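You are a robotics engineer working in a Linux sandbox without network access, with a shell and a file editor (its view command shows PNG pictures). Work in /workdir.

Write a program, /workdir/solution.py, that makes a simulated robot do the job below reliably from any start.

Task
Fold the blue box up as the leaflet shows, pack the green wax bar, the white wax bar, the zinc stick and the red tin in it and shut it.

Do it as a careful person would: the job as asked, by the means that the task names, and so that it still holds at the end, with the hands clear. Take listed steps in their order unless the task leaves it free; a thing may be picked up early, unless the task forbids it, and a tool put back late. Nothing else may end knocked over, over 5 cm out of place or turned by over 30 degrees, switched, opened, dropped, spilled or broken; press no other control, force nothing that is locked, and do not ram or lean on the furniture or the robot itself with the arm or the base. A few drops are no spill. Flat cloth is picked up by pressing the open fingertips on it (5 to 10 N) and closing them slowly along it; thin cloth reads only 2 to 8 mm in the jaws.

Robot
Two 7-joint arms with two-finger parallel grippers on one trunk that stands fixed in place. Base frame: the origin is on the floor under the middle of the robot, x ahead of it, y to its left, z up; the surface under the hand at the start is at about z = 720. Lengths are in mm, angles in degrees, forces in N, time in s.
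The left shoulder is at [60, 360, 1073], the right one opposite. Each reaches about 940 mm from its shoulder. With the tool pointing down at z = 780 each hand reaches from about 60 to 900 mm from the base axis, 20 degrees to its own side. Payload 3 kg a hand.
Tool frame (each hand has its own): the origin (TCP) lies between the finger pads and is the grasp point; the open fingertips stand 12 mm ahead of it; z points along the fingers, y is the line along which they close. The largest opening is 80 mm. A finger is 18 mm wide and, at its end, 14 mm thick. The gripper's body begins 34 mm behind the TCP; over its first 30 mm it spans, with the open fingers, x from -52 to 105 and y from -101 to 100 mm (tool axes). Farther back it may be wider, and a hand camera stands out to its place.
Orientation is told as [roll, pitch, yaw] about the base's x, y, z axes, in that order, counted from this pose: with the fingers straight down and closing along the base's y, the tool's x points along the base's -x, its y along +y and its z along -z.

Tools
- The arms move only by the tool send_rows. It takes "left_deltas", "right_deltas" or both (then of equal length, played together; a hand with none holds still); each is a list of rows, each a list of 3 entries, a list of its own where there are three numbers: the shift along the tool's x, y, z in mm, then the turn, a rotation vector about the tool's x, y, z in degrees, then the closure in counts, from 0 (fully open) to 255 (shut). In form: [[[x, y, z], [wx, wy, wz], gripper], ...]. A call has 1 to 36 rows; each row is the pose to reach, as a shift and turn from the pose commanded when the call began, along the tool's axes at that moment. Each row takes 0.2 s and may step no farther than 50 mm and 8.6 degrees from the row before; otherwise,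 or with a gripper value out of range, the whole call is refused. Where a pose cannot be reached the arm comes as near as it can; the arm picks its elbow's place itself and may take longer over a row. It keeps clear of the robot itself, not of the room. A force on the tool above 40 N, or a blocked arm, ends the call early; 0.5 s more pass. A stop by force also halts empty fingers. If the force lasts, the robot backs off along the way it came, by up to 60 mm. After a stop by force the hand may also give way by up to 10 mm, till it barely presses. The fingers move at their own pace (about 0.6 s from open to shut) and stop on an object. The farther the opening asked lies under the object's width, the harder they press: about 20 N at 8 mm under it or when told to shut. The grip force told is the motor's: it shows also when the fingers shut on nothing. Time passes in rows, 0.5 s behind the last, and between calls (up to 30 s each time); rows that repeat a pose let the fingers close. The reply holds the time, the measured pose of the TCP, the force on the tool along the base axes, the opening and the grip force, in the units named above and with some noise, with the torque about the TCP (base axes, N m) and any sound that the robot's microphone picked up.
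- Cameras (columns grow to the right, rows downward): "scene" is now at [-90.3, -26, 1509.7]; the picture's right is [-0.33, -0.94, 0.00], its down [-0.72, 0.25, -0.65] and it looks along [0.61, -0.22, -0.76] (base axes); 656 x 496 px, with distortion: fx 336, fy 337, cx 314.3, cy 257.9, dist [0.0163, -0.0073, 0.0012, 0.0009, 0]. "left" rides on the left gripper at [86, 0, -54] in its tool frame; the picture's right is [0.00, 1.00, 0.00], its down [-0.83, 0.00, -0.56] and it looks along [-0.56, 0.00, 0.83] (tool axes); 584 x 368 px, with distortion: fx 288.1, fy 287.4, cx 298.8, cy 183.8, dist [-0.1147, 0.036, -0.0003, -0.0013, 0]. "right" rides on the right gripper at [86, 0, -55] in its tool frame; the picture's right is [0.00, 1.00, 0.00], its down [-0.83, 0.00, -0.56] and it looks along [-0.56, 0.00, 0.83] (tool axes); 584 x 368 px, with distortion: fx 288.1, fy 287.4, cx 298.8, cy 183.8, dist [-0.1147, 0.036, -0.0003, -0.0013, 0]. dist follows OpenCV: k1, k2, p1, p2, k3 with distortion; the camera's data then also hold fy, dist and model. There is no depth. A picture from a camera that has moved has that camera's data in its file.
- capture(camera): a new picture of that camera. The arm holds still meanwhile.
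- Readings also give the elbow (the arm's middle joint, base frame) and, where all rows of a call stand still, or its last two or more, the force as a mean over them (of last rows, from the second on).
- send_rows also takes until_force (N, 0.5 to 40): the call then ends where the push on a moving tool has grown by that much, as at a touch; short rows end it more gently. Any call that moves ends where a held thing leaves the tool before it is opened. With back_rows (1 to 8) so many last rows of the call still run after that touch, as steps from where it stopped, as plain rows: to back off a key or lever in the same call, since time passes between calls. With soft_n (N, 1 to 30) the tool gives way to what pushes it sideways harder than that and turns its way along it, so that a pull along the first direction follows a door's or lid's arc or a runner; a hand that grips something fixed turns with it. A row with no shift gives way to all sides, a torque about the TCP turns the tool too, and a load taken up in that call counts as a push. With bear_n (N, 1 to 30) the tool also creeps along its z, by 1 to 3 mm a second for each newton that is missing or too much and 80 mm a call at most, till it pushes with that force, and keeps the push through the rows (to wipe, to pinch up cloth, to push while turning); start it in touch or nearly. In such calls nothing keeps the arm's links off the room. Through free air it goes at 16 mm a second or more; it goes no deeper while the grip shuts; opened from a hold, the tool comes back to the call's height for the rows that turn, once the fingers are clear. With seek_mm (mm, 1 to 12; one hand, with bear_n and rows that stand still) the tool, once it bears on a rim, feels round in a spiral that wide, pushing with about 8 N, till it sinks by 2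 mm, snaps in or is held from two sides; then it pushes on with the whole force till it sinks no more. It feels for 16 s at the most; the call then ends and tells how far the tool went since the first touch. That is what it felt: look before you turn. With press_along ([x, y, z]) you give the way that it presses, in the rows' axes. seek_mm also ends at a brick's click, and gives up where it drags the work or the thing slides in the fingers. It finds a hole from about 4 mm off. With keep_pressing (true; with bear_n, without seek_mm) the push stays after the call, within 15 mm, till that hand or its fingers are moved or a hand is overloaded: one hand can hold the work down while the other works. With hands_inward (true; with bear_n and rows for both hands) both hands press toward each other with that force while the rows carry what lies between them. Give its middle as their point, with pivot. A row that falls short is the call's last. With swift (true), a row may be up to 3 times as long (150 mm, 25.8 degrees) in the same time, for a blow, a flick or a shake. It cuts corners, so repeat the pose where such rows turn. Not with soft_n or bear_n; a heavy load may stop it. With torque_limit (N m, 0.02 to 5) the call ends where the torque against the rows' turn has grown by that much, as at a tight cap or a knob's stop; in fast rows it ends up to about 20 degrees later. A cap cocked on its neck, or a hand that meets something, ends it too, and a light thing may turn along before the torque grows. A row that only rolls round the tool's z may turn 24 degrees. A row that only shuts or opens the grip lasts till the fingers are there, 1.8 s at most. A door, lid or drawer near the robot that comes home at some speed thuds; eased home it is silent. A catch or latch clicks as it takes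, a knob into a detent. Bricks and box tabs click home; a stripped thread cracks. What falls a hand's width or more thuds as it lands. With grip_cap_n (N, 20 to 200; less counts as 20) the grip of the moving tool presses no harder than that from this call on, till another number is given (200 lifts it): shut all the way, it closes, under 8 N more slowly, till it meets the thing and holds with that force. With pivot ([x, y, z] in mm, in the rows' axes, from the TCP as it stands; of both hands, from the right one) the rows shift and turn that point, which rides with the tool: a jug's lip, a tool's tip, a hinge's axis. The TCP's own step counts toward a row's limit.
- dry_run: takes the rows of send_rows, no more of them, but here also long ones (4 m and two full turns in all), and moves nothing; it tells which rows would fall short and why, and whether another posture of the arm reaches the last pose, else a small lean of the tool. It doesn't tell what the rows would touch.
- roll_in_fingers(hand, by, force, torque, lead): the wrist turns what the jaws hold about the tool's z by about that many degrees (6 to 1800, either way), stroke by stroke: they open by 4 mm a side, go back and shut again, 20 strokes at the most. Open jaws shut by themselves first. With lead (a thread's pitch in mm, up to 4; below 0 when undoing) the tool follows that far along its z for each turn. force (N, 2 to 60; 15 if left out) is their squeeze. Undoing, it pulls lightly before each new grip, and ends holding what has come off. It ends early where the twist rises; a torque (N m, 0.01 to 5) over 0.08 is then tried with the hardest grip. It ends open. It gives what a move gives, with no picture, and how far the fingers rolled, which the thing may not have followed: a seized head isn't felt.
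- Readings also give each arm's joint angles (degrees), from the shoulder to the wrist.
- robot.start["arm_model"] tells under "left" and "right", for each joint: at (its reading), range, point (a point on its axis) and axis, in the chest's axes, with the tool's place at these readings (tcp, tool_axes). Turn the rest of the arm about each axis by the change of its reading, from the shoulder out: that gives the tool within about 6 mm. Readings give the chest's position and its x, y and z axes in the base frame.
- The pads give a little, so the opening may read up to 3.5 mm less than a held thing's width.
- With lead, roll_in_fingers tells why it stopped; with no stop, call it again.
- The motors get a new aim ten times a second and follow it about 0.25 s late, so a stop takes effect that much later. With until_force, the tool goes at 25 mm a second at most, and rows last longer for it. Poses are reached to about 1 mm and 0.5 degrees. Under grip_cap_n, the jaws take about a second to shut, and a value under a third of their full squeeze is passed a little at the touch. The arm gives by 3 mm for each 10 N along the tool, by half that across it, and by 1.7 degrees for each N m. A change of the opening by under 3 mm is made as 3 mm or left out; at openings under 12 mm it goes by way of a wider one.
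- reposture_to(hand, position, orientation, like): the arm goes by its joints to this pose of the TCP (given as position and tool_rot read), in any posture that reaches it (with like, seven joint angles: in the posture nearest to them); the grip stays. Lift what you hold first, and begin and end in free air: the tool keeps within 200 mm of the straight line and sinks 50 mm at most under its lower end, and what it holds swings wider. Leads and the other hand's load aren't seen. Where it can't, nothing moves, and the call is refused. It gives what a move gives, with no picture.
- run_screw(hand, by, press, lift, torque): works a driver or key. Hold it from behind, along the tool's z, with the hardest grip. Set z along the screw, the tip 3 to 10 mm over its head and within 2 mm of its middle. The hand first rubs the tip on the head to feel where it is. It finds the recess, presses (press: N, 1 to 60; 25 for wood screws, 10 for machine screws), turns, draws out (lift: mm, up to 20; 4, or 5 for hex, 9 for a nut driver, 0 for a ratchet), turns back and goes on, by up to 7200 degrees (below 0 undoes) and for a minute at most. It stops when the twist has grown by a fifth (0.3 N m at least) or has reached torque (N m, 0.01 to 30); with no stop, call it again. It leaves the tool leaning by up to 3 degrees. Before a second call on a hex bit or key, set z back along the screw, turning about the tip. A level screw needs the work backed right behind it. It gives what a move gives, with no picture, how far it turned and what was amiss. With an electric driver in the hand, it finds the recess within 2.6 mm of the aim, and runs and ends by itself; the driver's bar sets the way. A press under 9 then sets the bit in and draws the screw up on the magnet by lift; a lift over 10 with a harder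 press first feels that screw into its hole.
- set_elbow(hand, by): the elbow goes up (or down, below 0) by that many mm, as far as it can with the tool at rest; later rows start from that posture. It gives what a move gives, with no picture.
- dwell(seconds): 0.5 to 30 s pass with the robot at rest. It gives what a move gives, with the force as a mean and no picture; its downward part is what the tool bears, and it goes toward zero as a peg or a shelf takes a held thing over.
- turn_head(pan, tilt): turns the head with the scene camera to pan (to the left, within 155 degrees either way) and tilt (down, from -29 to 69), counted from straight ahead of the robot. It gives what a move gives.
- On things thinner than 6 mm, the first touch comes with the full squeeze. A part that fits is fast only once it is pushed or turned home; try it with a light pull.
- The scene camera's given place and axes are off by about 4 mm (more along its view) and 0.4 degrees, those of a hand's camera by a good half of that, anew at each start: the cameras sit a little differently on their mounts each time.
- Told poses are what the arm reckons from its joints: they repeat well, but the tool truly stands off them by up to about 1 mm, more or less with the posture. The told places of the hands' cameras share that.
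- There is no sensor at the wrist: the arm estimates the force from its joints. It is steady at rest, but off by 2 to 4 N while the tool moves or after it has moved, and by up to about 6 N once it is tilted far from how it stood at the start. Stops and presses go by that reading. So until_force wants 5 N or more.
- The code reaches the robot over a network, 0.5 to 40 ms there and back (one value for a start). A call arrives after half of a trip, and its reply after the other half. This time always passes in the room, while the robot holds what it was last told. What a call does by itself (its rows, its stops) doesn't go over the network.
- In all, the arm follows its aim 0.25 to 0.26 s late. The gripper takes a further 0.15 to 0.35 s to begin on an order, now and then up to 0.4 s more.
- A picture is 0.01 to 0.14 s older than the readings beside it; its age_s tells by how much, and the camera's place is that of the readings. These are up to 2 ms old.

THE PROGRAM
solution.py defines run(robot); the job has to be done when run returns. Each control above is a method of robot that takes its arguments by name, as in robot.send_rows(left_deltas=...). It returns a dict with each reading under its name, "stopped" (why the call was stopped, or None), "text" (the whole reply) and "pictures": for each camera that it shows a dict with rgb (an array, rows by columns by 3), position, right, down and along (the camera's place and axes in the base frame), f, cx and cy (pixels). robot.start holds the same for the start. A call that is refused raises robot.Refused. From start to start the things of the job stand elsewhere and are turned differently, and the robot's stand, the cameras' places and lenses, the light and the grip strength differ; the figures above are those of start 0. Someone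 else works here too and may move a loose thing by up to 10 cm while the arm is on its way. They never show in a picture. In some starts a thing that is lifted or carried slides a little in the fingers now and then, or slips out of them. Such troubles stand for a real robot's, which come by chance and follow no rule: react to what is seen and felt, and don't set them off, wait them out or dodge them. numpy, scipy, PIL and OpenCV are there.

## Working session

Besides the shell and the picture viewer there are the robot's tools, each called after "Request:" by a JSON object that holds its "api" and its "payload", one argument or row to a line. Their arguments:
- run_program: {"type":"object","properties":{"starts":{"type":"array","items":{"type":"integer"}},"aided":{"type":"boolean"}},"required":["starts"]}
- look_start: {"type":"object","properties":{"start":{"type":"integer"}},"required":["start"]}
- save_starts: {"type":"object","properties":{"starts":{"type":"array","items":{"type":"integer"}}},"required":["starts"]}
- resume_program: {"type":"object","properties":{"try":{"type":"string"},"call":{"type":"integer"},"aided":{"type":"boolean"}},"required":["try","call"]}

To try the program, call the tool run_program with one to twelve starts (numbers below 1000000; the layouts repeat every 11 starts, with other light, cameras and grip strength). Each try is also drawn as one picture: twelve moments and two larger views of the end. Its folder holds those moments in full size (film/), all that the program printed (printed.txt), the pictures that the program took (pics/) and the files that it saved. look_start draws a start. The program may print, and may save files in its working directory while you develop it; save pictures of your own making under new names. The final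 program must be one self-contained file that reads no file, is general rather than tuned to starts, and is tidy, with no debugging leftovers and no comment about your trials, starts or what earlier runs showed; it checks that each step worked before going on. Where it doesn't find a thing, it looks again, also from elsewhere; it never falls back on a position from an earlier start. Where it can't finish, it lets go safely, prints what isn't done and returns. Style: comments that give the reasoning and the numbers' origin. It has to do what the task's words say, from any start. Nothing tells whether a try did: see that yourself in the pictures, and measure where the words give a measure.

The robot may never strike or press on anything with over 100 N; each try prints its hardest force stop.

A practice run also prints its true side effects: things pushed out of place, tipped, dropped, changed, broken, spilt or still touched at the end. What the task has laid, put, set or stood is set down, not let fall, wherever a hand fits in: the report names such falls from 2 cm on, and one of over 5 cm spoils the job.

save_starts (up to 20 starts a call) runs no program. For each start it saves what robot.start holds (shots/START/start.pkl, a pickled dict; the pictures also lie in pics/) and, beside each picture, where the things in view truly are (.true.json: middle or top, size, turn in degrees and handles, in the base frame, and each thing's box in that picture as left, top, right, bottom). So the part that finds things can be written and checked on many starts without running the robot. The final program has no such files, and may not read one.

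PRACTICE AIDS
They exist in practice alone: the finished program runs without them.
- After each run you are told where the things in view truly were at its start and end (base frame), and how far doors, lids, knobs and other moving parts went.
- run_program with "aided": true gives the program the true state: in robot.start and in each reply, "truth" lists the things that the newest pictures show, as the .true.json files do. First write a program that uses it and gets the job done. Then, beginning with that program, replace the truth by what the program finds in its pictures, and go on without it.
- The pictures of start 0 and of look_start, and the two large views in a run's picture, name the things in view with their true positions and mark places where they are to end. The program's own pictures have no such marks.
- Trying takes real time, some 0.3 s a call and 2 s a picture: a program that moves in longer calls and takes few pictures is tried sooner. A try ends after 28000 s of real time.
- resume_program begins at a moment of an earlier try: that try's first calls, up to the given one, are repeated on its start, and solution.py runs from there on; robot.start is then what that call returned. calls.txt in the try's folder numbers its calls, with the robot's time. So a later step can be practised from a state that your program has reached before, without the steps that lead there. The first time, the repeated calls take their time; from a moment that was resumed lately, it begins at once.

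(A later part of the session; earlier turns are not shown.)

```bash
cd /workdir && cat src/5_fold.py
```

```text
# ---------------------------------------------------------------- bending the card

def start_fold(hand, box, name, along, camera_side, extra=0.0):
    """Bend a flat panel to 40 degrees, so that it rests at about 20 and a finger gets under it.

    The inner finger pins the neighbouring panel to the table. The outer finger's pad
    bites the free edge, and the hand rocks about the inner fingertip. The 20 N bite
    would drag that fingertip, so the arm presses hard and also pulls inward, as far
    as the table's friction allows. Tells whether the edge stayed on the pad.
    """
    panel, press, pull = PANELS[name], 28, 6
    out, width = box.axes @ panel.out, panel.width + extra
    axis, R = np.cross(out, Z), upright(camera_side)
    pivot = box.at(*(panel.hinge + along)[:2], CARD) + (panel.width - 75 - FINGER) * out
    ray = pivot[:2] - SHOULDER[hand.name]
    level = -1.6  # the tilt with one fingertip on the card and one on the table
    offset = np.zeros(3)  # the command's lead over the true pose: it makes the forces

    def pose(jaw, tilt, outward=0.0, up=0.0, load=0.0):
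        # The fingertip's rounded corner lets the hand sink as it tilts.
        p = pivot + offset + outward * out + (up - 1.5 * ramp(tilt, 0, 8)) * Z
        p += rot(axis, tilt) @ ((FINGER + jaw / 2) * out + TIP * Z)
        # The wrist yields 1.7 degrees a N m to the off-centre load, and more toward the shoulder.
        lever = jaw / 2 - 12 + FINGER * ramp(tilt, -1, 3) - 15 * out[:2] @ ray / norm(ray)
        return p, rot(axis, tilt + 1.7e-3 * load * lever) @ R

    def correction(down=press, inward=pull):
        return GIVE * (hand.force() - down * Z - inward * out)

    # The outer fingertip comes down beside the edge and skims up to it, 1.2 mm over the table.
    skim = (75 + FINGER) * sin(3) + 1.2 - CARD
    hand.fly(*pose(75, -3, 7), 75)
    hand.move(*pose(75, -3, 7, skim + 5), hold=3)
    hand.tare()
    way = [pose(75, -3, 7, skim), pose(75, -3, -2, skim), pose(75, level, -2, -1.5)]
    offset -= 2 * out + 6 * Z
    hand.path([*way, pose(75, level, load=press / 2)], step=2.5, turn=0.7, hold=2)
    for _ in range(3):
        offset += correction()
        hand.move(*pose(75, level, load=press), step=3, hold=2)
        if norm(correction()) < 1:
            break
    if hand.point(TIP * Z)[2] > TABLE + CARD + 4:
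        raise Mishap("the fingers did not come down on flat card")
    # The jaws follow the edge like a spring. They close by 5 of the 7 mm asked, so the bite
    # fades before the steep panel can lever the inner finger loose.
    jaw = 74
    for _ in range(2):
        hand.move(*pose(jaw, level, load=press), jaw - 7, hold=1, grip_cap_n=20)
        slid, jaw = jaw - hand.read("gripper_width"), hand.read("gripper_width")
        pivot += slid * out
        if slid < 2.5:
            break
    note(hand, "bite")  # DEV
    offset += 0.6 * correction(press - 1)
    to_crease = jaw + 1.2 + FINGER - width  # the pad gives 1.2
    for angles in np.array_split(np.linspace(2, 40, 18), 3):
        way = []
        for angle in angles:
            # The pad's end rolls from the cut edge's middle to its lower corner.
            edge = np.array([to_crease + width * cos(angle) + CARD / 2 * sin(angle),
                             width * sin(angle) - CARD / 2 * (cos(angle) + ramp(angle, 17, 0))])
            jaw, tilt = norm(edge) - FINGER, bearing(edge)
            way.append(pose(jaw, tilt, load=press))
        hand.path(way, hold=2)
        offset += 0.8 * correction(press - 2)
    hand.dwell(5.5)
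    held = hand.read("gripper_force") > 2
    note(hand, "lifted %d" % held)  # DEV
    # Jaws that move under the full press jolt the arm; with none, they shoot the blank away.
    offset += GIVE * (pull - 2) * out
    offset[2] *= 0.4
    hand.move(*pose(jaw, tilt, load=press / 2), step=3, hold=1)
    hand.move(*pose(jaw + 2, tilt, load=press / 2), hand.read("gripper_width") + 3, hold=2)
    offset[2] = 0
    hand.path([pose(jaw + 2, tilt, up=2), pose(jaw + 2, tilt, 8, 5)], step=4)
    hand.rise(100)
    return held


def push_over(hand, box, name, along, camera_side, final):
    """Sweep a started panel over to that angle with the back of the shut fingers.

    The other hand holds the blank. It takes about 5 N, and up to 18 N for a side
    wall whose ears come down on their neighbours.
    """
    panel = PANELS[name]
    out, width, hinge = box.axes @ panel.out, panel.width, box.at(*panel.hinge + along)
    # Leaning out eases the start; under the flap it would lift the lid instead.
    leans = [3, 3, 3, 0] if name == "lid flap" else [9, 13, 13, 0]

    def pose(angle, gap=0):
        lean = np.interp(angle, [15, 35, 60, 84], leans)
        if angle <= 80:  # the finger's back bears on the panel's edge
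            outward = width * cos(angle) - 1 - 2 * ramp(angle, 80, 60)  # the arm gives
            up = max(lean / 2 - 0.5, width * sin(angle) - min(12, angle / 4))
        else:  # its corner bears on the panel's face
            lever = width - np.interp(angle, [95, 130], [13, 8])
            outward = lever * cos(angle) + 0.5 * sin(angle)
            up = lever * sin(angle) - CARD / 2 * cos(angle)
        turn = rot(np.cross(Z, out), lean)
        corner = hinge + (outward + gap) * out + up * Z
        return corner + turn @ (FINGER * out + TIP * Z), turn @ upright(camera_side)

    start = 65 if box[name] > 70 else 15
    p, R = pose(start, 9)
    hand.move(np.array([*p[:2], TABLE + 100]), R)
    hand.move(p, hold=1)
    hand.tare()
    for part in np.array_split(np.linspace(start, final, int((final - start) / 6)), 5):
        hand.path([pose(angle) for angle in part], step=5, hold=1)
        note(hand, "push%.0f" % part[-1])  # DEV
        if hand.force() @ out > 20:
            raise Mishap(f"the {name} does not give way")
    goal, normal = hand.p, out * sin(final) - Z * cos(final)
    for _ in range(6):
        short = (hand.pose()[0] - goal) @ normal
        if short < 0.5:
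            break
        spare = 26 - hand.force() @ normal
        hand.move(hand.p - min(1.15 * short, 0.33 * spare) * normal, hold=7)
    hand.dwell(SET_TIME)
    note(hand, "over %.1f" % short)  # DEV
    back = np.linspace(final, 0.5 * final, 7)
    hand.path([*map(pose, back[1:]), pose(back[-1], 7)], step=10)
    hand.rise(100)


def fold_ear(hand, box, side, end):
    """Swing an ear in about its upright crease with shut fingers; the blank is held."""
    ex, ey, _ = box.axes.T
    across, along = -SIDES[side] * ex, ey if end == "front" else -ey
    foot = box.at(0, 0, CARD / 2) - HALF_X * across - 66.5 * along
    # The wrist leans outward where the arm's reach allows, so that only the fingertip touches.
    lean = np.interp(norm(foot[:2] - SHOULDER[hand.name]), [345, 380, 750, 785], [2, 10, 10, 2])

    def pose(angle, gap=0):
        # A low push spares the side wall at first; a high one later keeps the ear's
        # tip from dipping into the floor's slot.
        height = np.interp(angle, [20, 55, 95, 130], [16, 22, 29, 26])
        turn = rot(np.cross(across, Z), lean * ramp(angle, 130, 70))
        # The finger's corners that can meet the ear: it widens from 15 mm above its end.
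        flare = FINGER + 0.65 * max(0, 23 - height)
        corners = np.array([turn @ (x * across + (up - TIP) * Z) + half * along
                            for x in (-9, 9)
                            for half, up in ((FINGER, 0), (FINGER, 15), (flare, 38 - height))])
        corners += (height + TIP - CARD / 2) * Z
        give = np.interp(angle, [0, 30, 90, 140], [6, 2, 6, 10])  # the side wall's own lean
        inward = across * cos(give) + Z * sin(give)
        ear = -cos(angle) * along + sin(angle) * inward
        normal = -sin(angle) * along - cos(angle) * inward
        contact = np.average(corners, axis=0, weights=np.exp(-corners @ normal / 2))
        wanted = [35 - contact @ ear, CARD / 2 + gap - min(corners @ normal), 0]
        p = foot + np.linalg.solve([ear, normal, Z], wanted) + (height + TIP - CARD / 2) * Z
        return p, turn @ upright(ex)

    hand.fly(*pose(-35, 7), 0)
    hand.move(*pose(-35, 7))
    for angles in (range(-30, 46, 15), range(60, 101, 10), np.linspace(110, 153, 4)):
        hand.path([pose(angle) for angle in angles], step=8, hold=1)
    hand.dwell(SET_TIME)
    note(hand, "ear")  # DEV
    hand.path([pose(angle) for angle in range(138, 60, -15)], step=10)
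    hand.rise(70)
    if end == "front":
        # A crease sticks within some 3 degrees. A slanting tap on the ear's top pulls the
        # side wall upright, so that the ear lies low enough for the wall to roll over it.
        base = foot - 8 * along + (TIP - CARD / 2) * Z
        hand.move(base + 17 * across + 58 * Z, upright(ex))
        hand.path([(base + x * across + z * Z,) for x, z in ((17, 48), (22, 43), (30, 37))],
                  step=6, hold=1)
        hand.move(base + 26 * across + 44 * Z)
    hand.rise(100)


def roll_front_wall(hand, holder, box):
    """Raise the front wall and roll the inner wall over the ears until its tabs sit home.

    Poses are told by the outer finger's pad end: how far it lies inside and above the
    front crease, with the hand's tilt and the jaw.
    """
    ex, ey, _ = box.axes.T

    def pose(inside, up, tilt, jaw, order=None):
        turn = rot(ex, tilt)
        p = box.at(0, inside - HALF_Y, up + CARD / 2) + turn @ (TIP * Z + jaw / 2 * ey)
        return p, turn @ upright(ex), jaw if order is None else order

    def on_arc(radius, angle, tilt, jaw=0, shift=0.0):
        """The same, told by where the inner finger's back corner lies about the crease."""
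        return pose(shift - radius * cos(angle) - (jaw + FINGER) * cos(tilt),
                    radius * sin(angle) - (jaw + FINGER) * sin(tilt), tilt, jaw)

    def go(*way, hold=1, **options):
        hand.path(way, step=6, turn=4, hold=hold, **options)
        note(hand, "roll")  # DEV

    # A wall that has sprung back from an earlier roll is already curled.
    curled = box["inner wall"] > 42
    holder.hold_down(box.at(0, 135 if curled else 45, CARD), ey, 16, 50)
    first = pose(-42, 24, 30, 50) if curled else on_arc(92, 1.6, 4)
    hand.fly(*first)
    hand.move(*first, hold=1)
    hand.tare()
    if curled:
        go(pose(-22, 28, 37, 50), pose(0, 30, 37, 50))
        go(pose(0, 30, 33, 42), pose(0, 30, 25, 35), hold=2)
        keys = [(0, 29, 14, 35), (0, 26, 5, 32)]
    else:
        # The edge holds on the finger's back only if it is pressed with about 7 N.
        shift = 0.0
        for _ in range(4):
            go(on_arc(81, 1.8, 4, shift=shift), hold=2)
            push = -hand.force() @ ey
            if 4 < push < 11:
                break
            shift += 0.33 * (7 - push)
        go(*(on_arc(*k, shift=shift) for k in ((79.5, 6, 11), (78, 12, 19), (75, 22, 28))))
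        go(on_arc(72, 35, 35), on_arc(70, 50, 37))
        go(on_arc(68, 65, 37), on_arc(67, 80, 37), on_arc(66, 92, 37))
        # The ears stop the front wall. The outer finger drops behind it, and the inner
        # one curls the rest over.
        go(*(on_arc(66, 92, 37, jaw) for jaw in (7, 14, 21, 28, 35)), hold=2)
        go(on_arc(66, 110, 37, 35))
        go(pose(-9, 31, 33, 35))
        go(pose(-6, 30, 25, 35))
        holder.rise(90)
        holder.move(holder.p + 100 * ey + 40 * Z)
        keys = [(-5, 29, 14, 35), (-4, 26, 5, 32)]
    for key in (*keys, (-1, 21, 0, 32), (-1, 15, 0, 32), (-1, 8, 0, 32)):
        go(pose(*key), hold=2, grip_cap_n=60)
        if hand.force()[2] > 27:
            raise Mishap("the inner wall jams on its way down")
    # The tabs slide along the floor. They would jam there if the inner pad did not rise a little.
    go(pose(-1, 10, 1, 28, 24), pose(-1, 10, 2, 24), hold=3)
    go(pose(-1, 10.5, 4, 21, 17), pose(-1, 11, 6, 17), hold=3)
    go(pose(-1, 11, 5, 13, 4), hold=0)
    # Rocking the hand forward walks them to the slots, and rocking it back rubs them in.
    for _ in range(5):
        go(pose(-1, 11, 4, 10, 4), hold=4)
        go(pose(-1.5, 10, 0, 10, 4), pose(-2.5, 8, -4, 10, 4), pose(-3.5, 6, -8, 10, 4), hold=4)
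        if "click" in hand.link.reply["text"]:
            break
        go(pose(-3, 9, -5, 10, 4), hold=2)
    go(pose(-2, 9, -2, 10, 4))
    go(pose(-2, 9, -2, 10, 60), hold=6)
    hand.rise(110)


def raise_back_wall(hand, box):
    """Lift the lid by the flap's started edge, then push the back wall upright; the tray is held.

    Poses are told by the fingertips' leading edge in the box frame, and the hand's lean.
    """
    def pose(y, z, lean=40):
        R = leaning(box.axes[:, 1], lean)
        return box.at(0, y, z) - R @ [-9, 0, TIP], R, 50

    hand.fly(*pose(274, 4.5, 10))
    hand.move(*pose(274, 4.5, 10), hold=1)
    hand.tare()
    hand.path([pose(257, 5.5, 13), pose(248, 27, 20), pose(230, 55, 28)], step=4, hold=1)
    note(hand, "lifted")  # DEV
    # The gripper's body clears the lid only once that is upright. Until then the push is high
    # and bends the lid's crease too, so this part is too quick for it to take much of a set.
    hand.path([pose(206, 83, 36), pose(173, 118), pose(129, 135), pose(95, 127), pose(82, 92),
               pose(76, 52)], step=25)
    hand.move(*pose(65, 52), step=4, hold=1)
    hand.dwell(3)
    note(hand, "raised")  # DEV
    hand.path([pose(110, 55), pose(240, 120)], step=15)
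    hand.move(*pose(240, 230, 20))
    box.state.update({"back wall": 46.0, "lid": 3.0})  # where the next look starts from


def on_lid(box, point, turn, ahead=0.0):
    """The pose of a hand that reaches over the raised lid's end, with that point between its tips.

    Point and turn are told in the lid's frame: x as the box's, y from the lid's crease to the
    flap, z out of its inner face. The back wall is taken to stand that much ahead of its rest.
    """
    wall = box.axes @ rot(X, box["back wall"] + ahead)
    lid = wall @ rot(X, box["lid"])
    R = lid @ turn @ np.stack([X, Z, -Y], axis=1)
    return box.at(0, HALF_Y, CARD / 2) + WALL * wall[:, 1] + lid @ point - TIP * R[:, 2], R


def pinch_and_turn(hand, pose, start, final):
    """Take a panel by its faces and turn it about its crease; pose gives the grip at each angle."""
    p, R = pose(start)
    hand.fly(p - 45 * R[:, 2], R, 40, height=250)
    hand.move(p - 45 * R[:, 2])
    hand.tare()
    hand.move(p, step=8, hold=1)
    hand.move(None, None, 0, hold=6, grip_cap_n=45)
    note(hand, "pinched")  # DEV
    if hand.read("gripper_width") < 1:
        raise Mishap("the jaws missed the card")
    hand.path([pose(angle) for angle in np.linspace(start, final, 10)], step=10, turn=5, hold=1)
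    hand.dwell(SET_TIME)
    note(hand, "turned")  # DEV
    hand.path([pose(angle) for angle in np.linspace(final, 0.6 * final, 5)], step=15)
    hand.set_jaw(30)
    hand.move(hand.p - 50 * hand.R[:, 2], step=15)
    note(hand, "left")  # DEV


def fold_flap(hand, box):
    """Bend the flap; the lid sinks meanwhile, which keeps the wrist off the holding hand."""
    def pose(angle):
        turn = rot(X, angle)
        return on_lid(box, LID * Y + turn @ (11 * Y), turn, -15 * ramp(angle, 60, 102))

    pinch_and_turn(hand, pose, box["lid flap"], 102)


def start_wing(hand, box, side):
    """Bend a flat wing far enough for a pad to get behind its edge."""
    k = SIDES[side]

    def pose(angle):
        turn = rot(-k * Y, angle)
        return on_lid(box, 87 * k * X + turn @ [22 * k, 96, 0], turn @ rot(-k * Z, 25))

    pinch_and_turn(hand, pose, 0, 72)


def squeeze_wing(hand, box, side):
    """Fold a started wing against the lid: one pad backs the lid, the other follows the edge."""
    k, inset = SIDES[side], 5  # the edge is to lie that far within the pad's inner corner

    def pose(angle, jaw, slack=0, gap=0, ahead=8):
        edge = np.array([k * (87 + 31 * cos(angle) + CARD / 2 * sin(angle) + gap), 99,
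                         31 * sin(angle) - CARD / 2 * cos(angle)])
        roll = np.degrees(np.arccos((edge[2] + CARD / 2 + slack) / norm([jaw, inset])))
        tilt = np.interp(jaw, [30, 60], [38, 12])  # outward, to get round the flap's corner
        turn = rot(-k * Z, tilt) @ rot(k * Y, roll - bearing([jaw, inset]))
        return *on_lid(box, edge + turn @ [k * (9 - inset), 0, -jaw / 2], turn, ahead), jaw

    # Once the lid leans on the rear pad, its place is known better than any picture tells.
    p, R, jaw = pose(20, 80, gap=10, ahead=-7)
    hand.fly(p - 60 * R[:, 2], R, jaw, height=250)
    hand.move(p - 60 * R[:, 2])
    hand.tare()
    hand.path([(p,), pose(20, 80, gap=10)], step=8, hold=1)
    note(hand, "straddled")  # DEV
    # Until the wing is upright it would jam between the pads, so the rear one stands off.
    push = [pose(angle, 80, slack) for angle, slack in ((30, 0), (50, 0), (68, 4), (90, 5),
                                                        (108, 5), (124, 7))]
    for way in push:  # DEV
        hand.move(*way, step=2.5, turn=2)  # DEV
    hand.path(push[-1:], step=2.5, turn=2, hold=12)
    note(hand, "pushed")  # DEV
    hand.path([push[3], pose(40, 80), pose(40, 60)[:2]], step=6)
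    for angle, jaw in ((45, 60), (62, 60), (80, 60), (96, 55), (110, 48), (123, 40), (136, 31),
                       (148, 22), (159, 14)):
        hand.move(*pose(angle, jaw), step=5, turn=4, hold=2)
        note(hand, "sq%d" % angle)  # DEV
    hand.dwell(SET_TIME)
    note(hand, "squeezed")  # DEV
    for angle, jaw in ((136, 31), (105, 50), (55, 62)):
        hand.move(*pose(angle, jaw), step=4, turn=6, hold=1)
    hand.move(*pose(55, 62, ahead=-4), step=8)
    hand.move(hand.p - 70 * hand.R[:, 2], step=15)
    note(hand, "left")  # DEV


def shut_lid(hand, helper, box):
    """Push the lid over while the helper backs the front wall and then tucks the flap in."""
    ex, ey, _ = box.axes.T

    def helping(y, z, lean):
        R = leaning(-ey, lean)
        return box.at(22, y, z) - R @ [-9, 0, TIP], R, 80

    def pushing(slope, behind=False):
        """The open hand with the lid at that slope: 0 is flat open, 180 shut."""
        lid = max(7 * ramp(slope, 37, 77), slope - 90)
        tilt = np.interp(slope, [164, 180], [30, 16])
        turn, ahead = rot(ex, slope), rot(ex, -tilt) @ -ey
        edge = (box.at(-22, HALF_Y, CARD / 2) + WALL * rot(ex, slope - lid) @ ey
                + turn @ (LID * ey - CARD / 2 * Z))
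        if behind:  # the rear finger backs the back wall against the helper's push
            tip = edge - (LID + (80 * cos(tilt) - 2) / cos(slope)) * turn @ ey
        elif slope > 180 - tilt:  # the front fingertip presses on the lid
            tip = edge - 60 * turn @ ey
        else:  # the front finger's back pushes the lid
            overlap = np.interp(slope, [60, 100, 150], [14, 18, 46])
            tip = edge - overlap * rot(ex, max(slope, 90 - tilt)) @ ey - FINGER * ahead
        R = rot(ex, -tilt) @ upright(ex)
        return tip - 40 * ahead - TIP * R[:, 2], R, 80

    helper.fly(*helping(-86, 37, 36))
    helper.move(*helping(-86, 37, 36))
    helper.move(*helping(-70, 37, 36), step=5)
    # The lid may have sagged to 28 degrees; the hand comes down well behind that.
    p, R, jaw = pushing(28)
    hand.fly(p + 25 * ey, R, jaw, height=290)
    hand.move(p + 25 * ey)
    for part in np.array_split(np.linspace(28, 163.5, 20), 5):
        hand.path([pushing(slope) for slope in part], step=15, hold=1, until_force=15)
        note(hand, "shut%.0f" % part[-1])  # DEV
    hand.move(*pushing(163.5, behind=True), step=3, hold=1)
    # The flap's tip now hangs just over the front wall.
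    helper.path([helping(-88, 40, 36), helping(-84, 49, 15), helping(-76, 49, 15)], step=8)
    helper.path([helping(-70, 47.5, 15), helping(-63, 45, 15), helping(-56, 44.5, 15)],
                step=2, hold=2)
    note(helper, "tuck")  # DEV
    hand.path([pushing(slope, behind=True) for slope in (165, 167, 169, 171)], step=3, hold=2)
    note(hand, "171")  # DEV
    helper.path([helping(-80, 46, 15), helping(-110, 50, 30)], step=8)
    hand.path([pushing(slope, behind=True) for slope in (174, 177, 180.5)], step=3, hold=2)
    hand.dwell(SET_TIME + 2)
    note(hand, "180")  # DEV
    hand.move(hand.p + 15 * Z + 3 * ey, step=3)
    hand.move(hand.p + 100 * Z + 60 * ey, step=15)
```

Request:
{"api": "resume_program", "payload": {
  "try": "118_start250",
  "call": 361,
  "aided": true
}}

```text
start 250: the program ran to its end; ended at 1349 s after 334 calls; force stops 0; side effects: none; picture: runs/140_start250/film.png
truly, at the start (base frame, mm): blue box middle [637.0, -303.0, 721.0], turned -91.0 degrees; green wax bar middle [463.0, -51.0, 732.0], turned 23.0 degrees; blue box inside top [639.0, -303.0, 723.0], turned -91.0 degrees; white wax bar middle [595.0, -18.0, 732.0], turned -58.0 degrees; zinc stick middle [639.0, -587.0, 733.0], turned 74.0 degrees; red tin middle [644.0, -488.0, 731.0], turned 134.0 degrees; blue box left front ear middle [550.0, -191.0, 721.0], turned to 0.0 degrees (shut 90.0, open 0.0); blue box left side middle [640.0, -192.0, 721.0], turned to 0.0 degrees (shut 90.0, open 0.0); blue box right front ear middle [545.0, -412.0, 721.0], turned to 0.0 degrees (shut 90.0, open 0.0); leaflet middle [820.0, 121.0, 853.0], turned -78.0 degrees; blue box left back ear middle [728.0, -194.0, 721.0], turned to 0.0 degrees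 (shut 90.0, open 0.0); blue box inner wall middle [503.0, -301.0, 721.0], turned to 0.0 degrees (shut 90.0, open 0.0); blue box wall top middle [526.0, -301.0, 721.0], turned to -0.0 degrees (shut 90.0, open 0.0); blue box front wall middle [548.0, -301.0, 721.0], turned to -0.0 degrees (shut 90.0, open 0.0); blue box right side middle [635.0, -414.0, 721.0], turned to 0.0 degrees (shut 90.0, open 0.0); blue box left lid wing middle [814.0, -206.0, 721.0], turned to 0.0 degrees (shut 90.0, open 0.0)
truly, at the end (base frame, mm): blue box middle [543.0, -206.0, 721.0], turned -166.0 degrees; green wax bar middle [593.0, -184.0, 735.0], turned -76.0 degrees; blue box inside top [544.0, -207.0, 723.0], turned -166.0 degrees; white wax bar middle [491.0, -208.0, 735.0], turned -76.0 degrees; zinc stick middle [556.0, -251.0, 736.0], turned -165.0 degrees; red tin middle [543.0, -196.0, 734.0], turned 166.0 degrees; blue box lid middle [545.0, -213.0, 760.0], turned to 93.4 degrees (shut 90.0, open 0.0); blue box back wall middle [561.0, -274.0, 741.0], turned to 86.8 degrees (shut 90.0, open 0.0); blue box left lid wing middle [627.0, -189.0, 746.0], turned to 95.8 degrees (shut 90.0, open 0.0); blue box left side middle [632.0, -183.0, 741.0], turned to 90.1 degrees (shut 90.0, open 0.0); blue box wall top middle [527.0, -142.0, 761.0], turned to 88.0 degrees (shut 90.0, open 0.0); blue box lid flap middle [529.0, -150.0, 745.0], turned to 85.9 degrees (shut 90.0, open 0.0); blue box inner wall middle [528.0, -145.0, 742.0], turned to 91.0 degrees (shut 90.0, open 0.0); blue box right lid wing middle [462.0, -232.0, 746.0], turned to 96.3 degrees (shut 90.0, open 0.0); blue box front wall middle [526.0, -139.0, 741.0], turned to 89.2 degrees (shut 90.0, open 0.0); blue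 box right side middle [454.0, -229.0, 741.0], turned to 89.0 degrees (shut 90.0, open 0.0)
truly, parts that move: blue box left front ear turns from 90 (shut) to 0 (open) degrees: 0 at the start, 0 to 0 on the way, 0 at the end; blue box left side turns from 90 (shut) to 0 (open) degrees: 0 at the start, 0 to 90.7 on the way, 90.1 at the end; blue box right front ear turns from 90 (shut) to 0 (open) degrees: 0 at the start, 0 to 90.1 on the way, 89.5 at the end; blue box left back ear turns from 90 (shut) to 0 (open) degrees: 0 at the start, 0 to 99.3 on the way, 89.3 at the end; blue box inner wall turns from 90 (shut) to 0 (open) degrees: 0 at the start, 0 to 91 on the way, 91 at the end; blue box wall top turns from 90 (shut) to 0 (open) degrees: -0 at the start, -0 to 88 on the way, 88 at the end; blue box front wall turns from 90 (shut) to 0 (open) degrees: -0 at the start, -0 to 90.3 on the way, 89.2 at the end; blue box right side turns from 90 (shut) to 0 (open) degrees: 0 at the start, 0 to 89 on the way, 89 at the end
The box is folded, packed and shut.
```

```bash
cd /workdir && cat src/6_job.py
```

```text
# ---------------------------------------------------------------- the job

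EYE = 340.0  # from this height the hand camera sees the whole blank, at about 1 mm a pixel


class Job:
    def __init__(self, robot):
        self.robot, self.link = robot, Link(robot)
        self.left, self.right = self.link.left, self.link.right
        self.box, self.table, self.stations, self.picture = Box(), None, None, None
        self.bias = np.zeros(3)  # the right hand camera's offset on its mount, in the tool frame
        self.things = [Thing("green wax bar", (75, 48, 24), "green"),
                       Thing("white wax bar", (75, 48, 24), "white"),
                       Thing("zinc stick", (70, 27, 26), "yellow"),
                       Thing("red tin", (48, 48, 22), "red")]
        self.packed = []

    def until(self, aim, done, act, tries=4):
        """Act until a look shows that the aim is reached."""
        for tried in range(tries + 1):
            try:
                if done():
                    return
                if tried < tries:
                    log("==", aim, "t%.0f" % self.link.reply["time"])  # DEV
                    act()
            except Mishap as mishap:
                print(f"Getting {aim}: {mishap}")
                log("MISHAP", str(mishap)[:70], "|", where(mishap))  # DEV
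                self.let_go()
        raise GiveUp(f"could not get {aim}")

    def let_go(self):
        """Unload, open and lift whichever hand is down."""
        for hand in (self.right, self.left):
            for _ in range(3):
                p, R = hand.pose()
                jaw = hand.read("gripper_width")
                if p[2] > TABLE + 195:
                    break
                with suppress(Mishap):
                    hand.move(p + 2 * Z, R, step=4)
                    hand.set_jaw(min(80, jaw + 12) if jaw > 1.5 else 0, grip_cap_n=200)
                    hand.rise(200)
        if self.left.p[1] < 300:
            self.left_aside()

    def left_aside(self):
        """The left hand waits higher than the leaflet stands, out of the camera's view."""
        if self.left.p[1] > 700 and self.right.p[1] > -120:  # the wrists would meet
            self.right.fly(np.array([500, -300, 0.0]), upright(-X), height=290)
        if norm(self.left.p[:2] - [410, 330]) > 5:
            self.left.fly(np.array([410, 330, 0.0]), upright(-X), height=320)

    def left_away(self):
        """The left hand leaves the whole table to the right one."""
        if self.left.p[1] < 700:
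            self.left_aside()
            self.left.fly(np.array([200, 720, 0.0]), upright(rot(Z, 40) @ -X), height=320)

    # ------------------------------------------------------------ looking

    def overview(self, turn=0):
        """The head camera's picture with both arms out of its way."""
        self.left_away()
        aside = rot(Z, turn - 72)
        self.right.fly([*SHOULDER["right"], 0] + aside @ [440, 0, 0],
                       upright(aside @ rot(Z, 32) @ -X), height=290)
        reply = self.robot.capture(camera="scene")
        keep(reply, "scene", "scene", self)  # DEV
        return reply["pictures"]["scene"]

    def photograph(self, point, camera_side):
        """The right hand's picture from straight over that point, the fingers tipped aside."""
        R = leaning(camera_side, -22)
        p = [*point[:2], TABLE + EYE] + 22 * camera_side - R @ CAMERA
        ray = p[:2] - SHOULDER["right"]
        p[:2] = SHOULDER["right"] + ray * np.clip(norm(ray), 370, 700) / norm(ray)  # within reach
        self.right.fly(p, R, 80)
        reply = self.robot.capture(camera="right")
        keep(reply, "right", "hand", self)  # DEV
        self.picture = Picture(reply["pictures"]["right"], R @ self.bias)
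        for k in (-1, 1):  # the pale fingers could pass for the white bar
            self.picture.paint_over(p + [[x, k * y, z] for x in (-11, 11) for y, z in (
                (38, 6), (57, 6), (74, -34), (38, -34))] @ R.T)
        return self.picture

    def easier(self, point, camera_side):
        """That side or its opposite, whichever twists the right wrist less."""
        return min(camera_side, -camera_side,
                   key=lambda side: abs(self.right.twist(point, upright(side))))

    def look(self, *bent):
        """Measure the box from above. If it is not where it was, search for it."""
        box = self.box
        # Seen from over the tray, a finger would hide one of the wings.
        y = 170 if any(PANELS[name].parent == "lid" for name in bent) else 50
        for attempt in range(4):
            known, middle = dict(box.state), box.at(0, y)
            picture = self.photograph(middle, self.easier(middle, box.axes[:, 0]))
            found = box.fit(picture, bent)
            report(self, picture)  # DEV
            if found and norm(box.at(0, y) - middle) < 30:
                return
            if not found:
                box.state = known
                box.search(Picture(self.overview()) if attempt == 2 else picture, 45)
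        raise GiveUp("the box does not look as it should")

    def views(self):
        """Pictures of the whole table: the head camera's, then the hand camera's along an arc."""
        for turn in (0, -35):
            yield Picture(self.overview(turn))
        for swing in (-35, -5, 25, 50):
            place = [*SHOULDER["right"], TABLE] + rot(Z, swing) @ [580, 0, 0]
            if lookup(self.table.room, [place])[0] > 60:
                yield self.photograph(place, rot(Z, swing) @ -Y)

    def look_for(self, thing, trail=()):
        """Measure a thing from straight above: where it was, along its trail, or anywhere."""
        table, free = self.table, self.table.room > 10
        known = [] if thing.place is None else [thing.place, *trail]
        sightings = (thing.place for view in self.views() if thing.spot(view, table, free))
        for place in chain(known, sightings):
            for _ in range(2):
                side = rot(Z, bearing(place[:2] - SHOULDER["right"])) @ -Y
                picture = self.photograph(place, side)
                if not thing.spot(picture, table, free & (norm(GRID - place) < 150)):
                    break
                thing.measure(picture, table)
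                report_thing(thing)  # DEV
                if norm(thing.place - place) < 35:
                    return
                place = thing.place
        raise GiveUp(f"the {thing.name} is nowhere to be seen")

    def survey(self):
        """Find everything with the head camera, and learn how the hand camera sits."""
        box = self.box
        for turn in (0, 25, -35):
            data = self.overview(turn)
            scene = Picture(data)
            hidden = hidden_by_arms(scene, self.link)
            box.search(scene, 180)
            box.refine(scene, ["x", "y", "yaw"], (2, 2, 1, 1))
            with suppress(Mishap):
                table = self.table = Table(scene, hidden, box)
                free = table.room > 0
                # The arms are as white as the one bar.
                found = [thing.spot(scene, table, free & ~(hidden & (thing.colour == "white")))
                         for thing in self.things]
                if all(found) and box.agreement(scene) > 0.55:
                    break
        if self.table is None:
            raise GiveUp("the table does not show")
        from_head = box.at(0, 50)
        self.until("the blank measured by the hand camera", self.calibrate, self.look)
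        error = box.at(0, 50) - from_head
        if norm(error) < 20:  # the head camera's own offset, which shifts the maps alike
            self.table = Table(Picture(data, error), hidden, box)
        for thing in self.things:
            if thing.place is None:
                self.look_for(thing)
        self.table.set_apart(self.things)
        self.stations = self.table.choose_stations()
        log("station", np.unique(list(self.stations.values()), axis=0).tolist(), "bias", self.bias, "head error", error)  # DEV

    def calibrate(self):
        """Seen with the hand turned half round, the blank shifts by twice the camera's offset.

        Its known size tells the camera's height.
        """
        box, seen = self.box, []
        middle = box.at(0, 50)
        side = -self.easier(middle, box.axes[:, 0])
        twist = self.right.twist(middle, upright(side))
        side = rot(Z, np.clip(twist, -140, 140) - twist) @ side
        for camera_side in (side, -side):
            picture = self.photograph(middle, camera_side)
            box.refine(picture, ["x", "y", "z", "yaw"], (6, 5, 4, 3, 2, 1, 1, 1))
            seen.append(box.at(0, 50))
            agreement, box.state["z"] = box.agreement(picture), 0.0
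            if agreement < 0.7:
                return False
        true = np.array([*np.mean(seen, axis=0)[:2], TABLE])
        if norm(true - seen[1]) > 18:
            return False
        self.bias = self.right.R.T @ (true - seen[1])
        box.state["x"] += true[0] - seen[1][0]
        box.state["y"] += true[1] - seen[1][1]
        return True

    # ------------------------------------------------------------ moving things

    def around(self, thing):
        """Points on the card's edges and on the tops of the other things."""
        edges = [np.linspace(outline, np.roll(outline, 1, 0), 24).reshape(-1, 3)
                 for outline, _ in self.box.sheets()]
        tops = [other.place + other.rim(other.yaw, grow) + other.size[2] * Z
                for other in self.things if other is not thing for grow in (0, -10)]
        return np.vstack(edges + tops)

    def choose_grip(self, thing, last, spans, shifts):
        """Tool axes, shift along the thing, width gripped, the jaws' play and the fingers' room.

        The jaws span its width (1) or its length (0). The fingers keep clear of what
        lies near, and the wrist stays near the twist that it is to have at the last.
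        """
        ray, solid = thing.place[:2] - SHOULDER["right"], self.around(thing)
        solid, grips = KDTree(solid[solid[:, 2] > TABLE + 9, :2]), {}
        turns = range(0, 360, 15 if thing.round else 180)
        for span, shift, turn, play in product(spans, shifts, turns, (22, 14, 10, 8)):
            width = thing.size[span]
            if width + play > 80 or abs(shift) > thing.size[1 - span] / 2 - 10:
                continue
            R = upright(rot(Z, thing.yaw + 90 * (1 - span) + turn) @ X)
            middle = thing.place + shift * R[:, 0]
            sweep = [k * (width + FINGER + gap) / 2 for k in (-1, 1) for gap in (0, play)]
            fingers = middle + np.outer(sweep, R[:, 1])
            room = solid.query(fingers[:, :2])[0].min() - FINGER / 2
            twist = self.right.twist(middle, R)
            across_reach = abs(R[:2, 1] @ ray) / norm(ray) * short_of(760, norm(ray))
            cost = (50 * short_of(room, 10) - 10 * play + 4 * abs(shift)
                    + abs(twist - last) + 50 * short_of(145, abs(twist)) + 20 * across_reach
                    + 4 * short_of(lookup(self.table.room, [middle + R @ CAMERA])[0], 0))
            grips[cost] = R, shift, width, play, room
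        return grips[min(grips)]

    def carry(self, thing, goal, camera_side=None, by_ends=False):
        """Take a thing that was just measured, and set its foot down at the goal.

        It travels just high enough to pass the box's walls. If it stands on edge or
        allows no proper grip, it is taken in any way and only laid flat in the open.
        """
        hand, box = self.right, self.box
        last = -45 if camera_side is None else hand.twist(goal, upright(camera_side))
        R, shift, width, play, room = self.choose_grip(thing, last, [0 if by_ends else 1], [0])
        awkward = thing.standing or thing.misses > 1 or room < 0
        if awkward:
            goal, camera_side = self.table.choose_opening(thing.place, self.around(thing)), None
            R, shift, width, play, room = self.choose_grip(thing, -45, [0, 1], range(-24, 25, 8))
            if room < 0 and not thing.standing and self.slide(thing, self.way_out(thing)):
                return
        x, y, _ = box.axes.T @ (thing.place - box.at(0, 0))
        start = thing.place + CARD * Z * (abs(x) < 130 and -155 < y < 266)
        ray, first = start[:2] - SHOULDER["right"], hand.twist(start, R)
        # Taken by its ends, the stick is set so close to the back wall that the hand has to
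        # lean away from the lid.
        lean = -15 if by_ends else 0
        if camera_side is None:
            last = np.clip(first, -100, 100)
            # Beyond its upright reach the hand leans toward its shoulder.
            lean = 25 * ramp(norm(ray), 750, 810) * -np.sign(R[:2, 0] @ ray)
        grip, R = shift * R[:, 0], leaning(R[:, 0], lean)
        # The fingertips stay 11 mm over the thing's foot, and the gripper's body over its top.
        grip += max(16, thing.size[2] - 32) * Z - 7 * R[:, 2]
        log("carry", thing.name, "awkward" * int(awkward), thing.size, shift, width, play, goal)  # DEV
        hand.fly(start + grip, R, width + play, height=170)
        held = self.take(thing, start + grip, None if awkward else width)

        others = [other for other in self.things if other is not thing and other not in self.packed]
        way = self.table.choose_way(thing.place, np.array([*goal[:2], TABLE]), others)
        x, y, _ = ((way - box.at(0, 0)) @ box.axes).T
        past_lid = box["back wall"] > 10 and ((abs(x) < 210) & (y > 60)).any()
        height = 180 if past_lid else 49 if box["left side"] + box["right side"] > 20 else 36
        height += hand.p[2] - start[2] - grip[2]
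        swing = last + bearing(goal[:2] - SHOULDER["right"]) - first - bearing(ray)
        turns = [rot(Z, k * swing) for k in np.linspace(0, 1, len(way))]
        poses = [(p + turn @ grip + height * Z, turn @ R) for p, turn in zip(way, turns)]
        try:
            hand.move(*poses[0], step=12, holding=True)
            hand.path(poses[1:], step=25, turn=6, hold=1, holding=True)
            if hand.read("gripper_width") < held - 4:
                raise Mishap(f"the {thing.name} slipped out of the fingers")
            # A touch well above the goal means that something lies under it.
            short = hand.lower_to(goal + turns[-1] @ grip)
            log("set", thing.name, "short %.1f" % short, hand.read("gripper_width"))  # DEV
            if short > 12 and not awkward:
                hand.path(poses[::-1], step=25, turn=6, holding=True)
                raise Mishap(f"there is no room for the {thing.name} where it should go")
        except Mishap:
            thing.upset, thing.misses = True, 1
            if hand.read("gripper_width") > held - 4:
                hand.lower_to(np.array([*hand.p[:2], TABLE + grip[2]]))
            raise
        finally:
            thing.place = np.array([*hand.point(-R.T @ grip)[:2], TABLE])
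            thing.trail = way[::-4]
        thing.yaw += swing
< truncated lines 290-364 >
....table.choose_parking(thing, others, route, coming)

            def parked():
                self.left_away()
                self.look_for(thing, thing.trail)
                return parking() is None and not thing.standing

            if parking() is not None:
                self.until(f"the {thing.name} out of the way", parked,
                           lambda: self.carry(thing, parking()), tries=8)
                self.look()  # a flight from there straight down to the box could graze the leaflet
        return route

    def box_pose(self):
        return np.array([self.box["x"], self.box["y"], self.box["yaw"]])

    def tow(self, name):
        """Slide the box toward a station, by a side wall or, while it is flat, by its slots."""
        hand, box = self.right, self.box
        route = self.clear_way(name)
        walls = [x * HALF_X for side, x in SIDES.items() if box[f"{side} side"] > 70]
        flat, middle, ey = not walls, box.at(0, 0), box.axes[:, 1]
        spot = box.at(0, -62, CARD) if flat else box.at(walls[0], 0, 44)  # above what is packed
        swings = route[:, 2] - box["yaw"]
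        swings += flat * np.clip(swings, -3, 3)  # the fingers' play in the slots
        frames = [(np.array([x, y, TABLE]), rot(Z, swing))
                  for (x, y, _), swing in zip(route, swings)]

        def stretch(side):
            """How far the wrist can follow the route, and how easily."""
            twists = np.abs([hand.twist(origin + turn @ (spot - middle), upright(turn @ side))
                             for origin, turn in frames])
            return np.cumprod(twists < 135).sum(), -twists.max()

        side = max(ey, -ey, key=stretch)
        frames = frames[:stretch(side)[0]]
        if flat:
            # Trailing fingertips slide, and leading ones dig in; but the wrist needs room.
            origin, turn = frames[-1]
            forward = (origin + turn @ (spot - middle) - spot) @ ey < -2 * abs(swings[-1])
            lean = -22 if forward and norm(box.at(0, -145)[:2] - SHOULDER["right"]) > 370 else 22
            hand.hold_down(spot, side, lean * side @ ey, 76, 11, height=170)
        else:
            hand.fly(spot, upright(side), 30, height=170)
            hand.move(spot + 25 * Z)
            hand.lower_to(spot)
            hand.move(None, None, 0, hold=5, grip_cap_n=20)
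        way = [(origin + turn @ (hand.p - middle), turn @ hand.R) for origin, turn in frames]
        try:
            hand.path(way, step=12, turn=4, hold=1, until_force=26)
        finally:
            reached = np.argmin([norm(p - hand.pose()[0]) for p, _ in way])
            box.state.update(zip(("x", "y", "yaw"), route[reached]))
        note(hand, "towed")  # DEV
        hand.set_jaw(max(hand.jaw, 30))
        hand.rise(130)

    def ready_for(self, name):
        """Whether the box lies nearly as well for the work on that panel as at its station."""
        pose, station = self.box_pose(), self.stations[name]
        return (norm((pose - station)[:2]) < 20 and abs(wrap(pose[2] - station[2])) < 7
                and self.table.lack(pose, name) < self.table.lack(station, name) + 12)

    def settle(self, name):
        """Make sure, from the newest look, that the box is ready and nothing lies near it."""
        def tow_and_look():
            try:
                self.tow(name)
            except Mishap as mishap:
                print(f"Sliding the box: {mishap}")
                self.let_go()
            self.look()

        x, y, _ = np.moveaxis((GRID - self.box.at(0, 0)) @ self.box.axes, -1, 0)
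        near = (abs(x) < 200) & (abs(y - 35) < 305) & (self.table.room > 25)
        picture = self.picture
        for thing in self.things:
            seen = Thing(thing.name, thing.flat, thing.colour)
            # Cut by the picture's edge, a thing seems shifted by up to half its length.
            if (thing not in self.packed and seen.spot(picture, self.table, near)
                    and norm(seen.place - thing.place) > thing.flat[0] / 2):
                self.left_away()
                self.look_for(thing, [seen.place])
                self.look()
                self.clear_way(name)
        self.until("the box to where both arms reach it", lambda: self.ready_for(name),
                   tow_and_look, tries=10)

    # ------------------------------------------------------------ the leaflet's steps

    def fold(self, name, along, final, enough, hold):
        """Bend a panel to the final angle, until it rests at no less than enough.

        The right hand works that far along its crease; the left one pins the blank at y = hold.
        """
        box, starts = self.box, 2
        ears = [ear for ear in EARS if PANELS[ear].parent == name]

        def camera_side():
            if PANELS[name].out[0]:
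                return box.axes[:, 1]  # away from the left hand
            return self.easier(box.at(*PANELS[name].hinge), box.axes[:, 0])

        def done():
            self.left_aside()
            self.look(name, *ears)
            return box[name] >= enough

        def act():
            nonlocal starts
            self.settle(name)
            if starts and box[name] < 65:
                # From above, a started panel looks much like a flat one, so the grip has to tell.
                held = start_fold(self.right, box, name, along, camera_side())
                starts = 0 if held else starts - 1
                return
            starts = 2
            self.left_aside()
            waiting = box.at(0, 200), upright(camera_side()), 0, 130
            self.right.fly(*waiting)
            lean = 15 if hold < -50 else 5
            self.left.hold_down(box.at(0, hold, CARD), -box.axes[:, 1], lean, 80, 29)
            push_over(self.right, box, name, along, camera_side(), final)
            self.right.fly(*waiting)

        self.until(f"the {name} folded up", done, act, tries=18)

    def raise_sides(self):
        self.clear_way("left side")
        for side in SIDES:
            self.fold(f"{side} side", 45 * Y, 152, 85, -100)

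    def fold_ears(self, end):
        box, names = self.box, [f"{side} {end} ear" for side in SIDES]

        def done():
            self.left_aside()
            self.look(*names)
            return min(box[name] for name in names) >= 78

        def act():
            due = [name for name in WORK if name in names and box[name] < 78]
            self.settle(due[0])
            self.left_aside()
            if end == "front":
                self.right.hold_down(box.at(0, 135, CARD), box.axes[:, 1], 15, 80, 22)
            else:
                self.hold_front_wall()
            for name in filter(self.ready_for, due):
                fold_ear(self.left if end == "front" else self.right, box, name.split()[0], end)

        self.until(f"the {end} ears folded in", done, act, tries=5)

    def hold_front_wall(self, lean=36):
        """The left hand pins the tray by its doubled front wall, leaning out of the other's way.

        The fingertips hold on the wall's outer edge, but would slide off its inner one.
        """
        box, ey = self.box, self.box.axes[:, 1]
        self.right.fly(box.at(0, 170), upright(box.axes[:, 0]), height=230)
        top = box.at(0, -HALF_Y - WALL * cos(box["front wall"]), WALL + CARD)
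        self.left.hold_down(top + 1.5 * ey, -ey, lean, 80)
        note(self.left, "wall top")  # DEV

    def lock_front_wall(self):
        box, pressed = self.box, False

        def standing():
            return box["front wall"] > 80 and box["inner wall"] > 80

        def done():
            self.left_aside()
            self.look("front wall")
            return standing() and pressed

        def act():
            nonlocal pressed
            pressed = False
            self.settle("front wall")
            self.left_aside()
            if standing():  # a push on the wall's top clicks the tabs home
                self.hold_front_wall(lean=0)
                pressed = True
            elif box["inner wall"] < 15:
                # The wall top is too narrow to stay flat, so the bend centres on its middle.
                self.right.fly(box.at(0, 200), upright(box.axes[:, 1]), height=130)
                start_fold(self.left, box, "inner wall", 0 * X, box.axes[:, 0], 5)
            else:
                roll_front_wall(self.left, self.right, box)

        self.until("the front wall rolled over and locked", done, act, tries=14)

    def hold_floor(self, y):
        """The left hand pins the floor at that y, while the right one waits over the lid."""
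        box, ey = self.box, self.box.axes[:, 1]
        self.left_aside()
        self.right.fly(box.at(0, 220), upright(box.axes[:, 0]), height=250)
        self.left.hold_down(box.at(0, y, CARD), -ey, 15 if y < -50 else 5, 80, 29)

    def raise_lid(self):
        box, started = self.box, False

        def done():
            self.left_aside()
            self.look("back wall", "lid flap")
            return box["back wall"] > 33

        def act():
            nonlocal started
            self.settle("back wall")
            if started or box["back wall"] > 8:
                started = False
                self.hold_floor(-20)
                raise_back_wall(self.right, box)
            else:  # no finger gets under card that lies flat
                side = self.easier(box.at(0, 236), box.axes[:, 0])
                started = start_fold(self.right, box, "lid flap", 0 * X, side)

        self.clear_way("back wall")
        self.until("the back wall raised", done, act, tries=10)

    def fold_lid(self):
        box = self.box

        def bend(name, enough, act):
            def done():
                self.right.rise(250)
                self.left_aside()
                self.look("back wall", name)
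                return box[name] >= enough

            def settle_and_act():
                self.settle(name)
                self.left_aside()
                act()

            self.until(f"the {name} folded in", done, settle_and_act, tries=3)

        def flap():
            self.hold_front_wall()
            fold_flap(self.right, box)

        def wing(side):
            self.hold_floor(-20)
            (start_wing if box[f"{side} lid wing"] < 22 else squeeze_wing)(self.right, box, side)

        bend("lid flap", 48, flap)
        bend("right lid wing", 88, lambda: wing("right"))
        bend("left lid wing", 88, lambda: wing("left"))
        self.clear_way("lid")
        self.settle("lid")

    def pack(self):
        """The bars lie along the sides, the stick along the back, the tin between the bars."""
        box = self.box
        green, white, stick, tin = self.things
        self.left_away()

        def put(thing, x, y, camera_side, by_ends=False):
            def done():
                self.look()
                self.look_for(thing, thing.trail)
                askew = wrap(2 * (thing.yaw - box["yaw"] - 90 * (not by_ends))) / 2
                # A bar may as well lie nearer its wall, since both are shifted afterwards.
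                off = min(norm(thing.place - box.at(k * x, y)) for k in np.linspace(1, 1.6, 7))
                return (off < 6 and (thing.round or abs(askew) < 7)
                        and not thing.standing and not thing.misses)

            def act():
                self.carry(thing, box.at(x, y, CARD), box.axes @ camera_side, by_ends)

            self.until(f"the {thing.name} packed", done, act, tries=10)
            self.packed.append(thing)

        put(green, -42, -11, Y)
        put(white, 42, -11, Y)
        lane = self.part_bars(green, white)
        put(stick, 0, 46, Y, by_ends=True)
        put(tin, lane, -11, X)

    def part_bars(self, *bars):
        """The fingers needed room beside the bars; now the tin needs it between them.

        Each bar goes 53 mm from the middle: from 59 on, a lid wing would land on it.
        Tells where the lane between them lies.
        """
        hand, box, aim, most = self.right, self.box, 53, 57

        def offset(bar):
            return (bar.place - box.at(0, 0)) @ box.axes[:, 0]

        def done():
            self.look()
            for bar in bars:
                self.look_for(bar)
            left, right = map(offset, bars)
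            return right - left > 2 * aim - 4 and max(-left, right) < most

        def act():
            ex, ey, _ = box.axes.T
            if max(abs(offset(bar)) for bar in bars) > aim - 4:  # only a correction is left
                bar = max(bars, key=lambda bar: abs(abs(offset(bar)) - aim))
                self.slide(bar, (aim * np.sign(offset(bar)) - offset(bar)) * ex)
                return
            # The shut fingers push slowly; opening the jaws instead would fling the bars.
            gap, reach = (bars[0].place + bars[1].place) / 2 + 27 * Z, aim - 24 - FINGER
            hand.fly(gap, upright(ey), 0, height=170)
            hand.move(gap + 25 * Z)
            if hand.lower_to(gap) > 4:
                raise Mishap("the fingers did not get between the wax bars")
            for x in (-reach, reach, 0):
                hand.move(box.at(x, -11, 27), step=2, hold=1)
                note(hand, "part")  # DEV
            hand.rise(170)

        self.until("the wax bars pushed apart", done, act, tries=6)
        return np.mean([*map(offset, bars)])

    def shut(self):
        box = self.box

        def done():
            self.left_aside()
            self.look("lid")
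            # Shut is 180; the pale band along the lid's edge makes it read up to 7 less.
            return box["back wall"] + box["lid"] > 169

        def act():
            self.settle("lid")
            self.left_aside()
            shut_lid(self.right, self.left, box)

        self.until("the lid shut", done, act)

    def steps(self):
        return [("find the box and the things", self.survey),
                ("raise the sides", self.raise_sides),
                ("fold the front ears in", lambda: self.fold_ears("front")),
                ("roll the front wall over", self.lock_front_wall),
                ("fold the back ears in", lambda: self.fold_ears("back")),
                ("raise the back wall", self.raise_lid),
                ("fold the flap and the wings", self.fold_lid),
                ("pack the four things", self.pack),
                ("shut the lid", self.shut)]


def run(robot):
    robot = spy(robot)  # DEV
    job = Job(robot)
    steps = job.steps()
    steps = resume(job, steps)  # DEV
    try:
        while steps:
            checkpoint(job, steps)  # DEV
            steps[0][1]()
            steps.pop(0)
        print("The box is folded, packed and shut.")
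    except (GiveUp, Mishap, robot.Refused) as trouble:
        print(f"Stopped: {trouble}. Not done: " + "; ".join(name for name, _ in steps) + ".")
        log(traceback.format_exc())  # DEV
    try:
        job.let_go()
    except (Mishap, robot.Refused) as trouble:
        print(f"The hands could not be moved clear: {trouble}")
```

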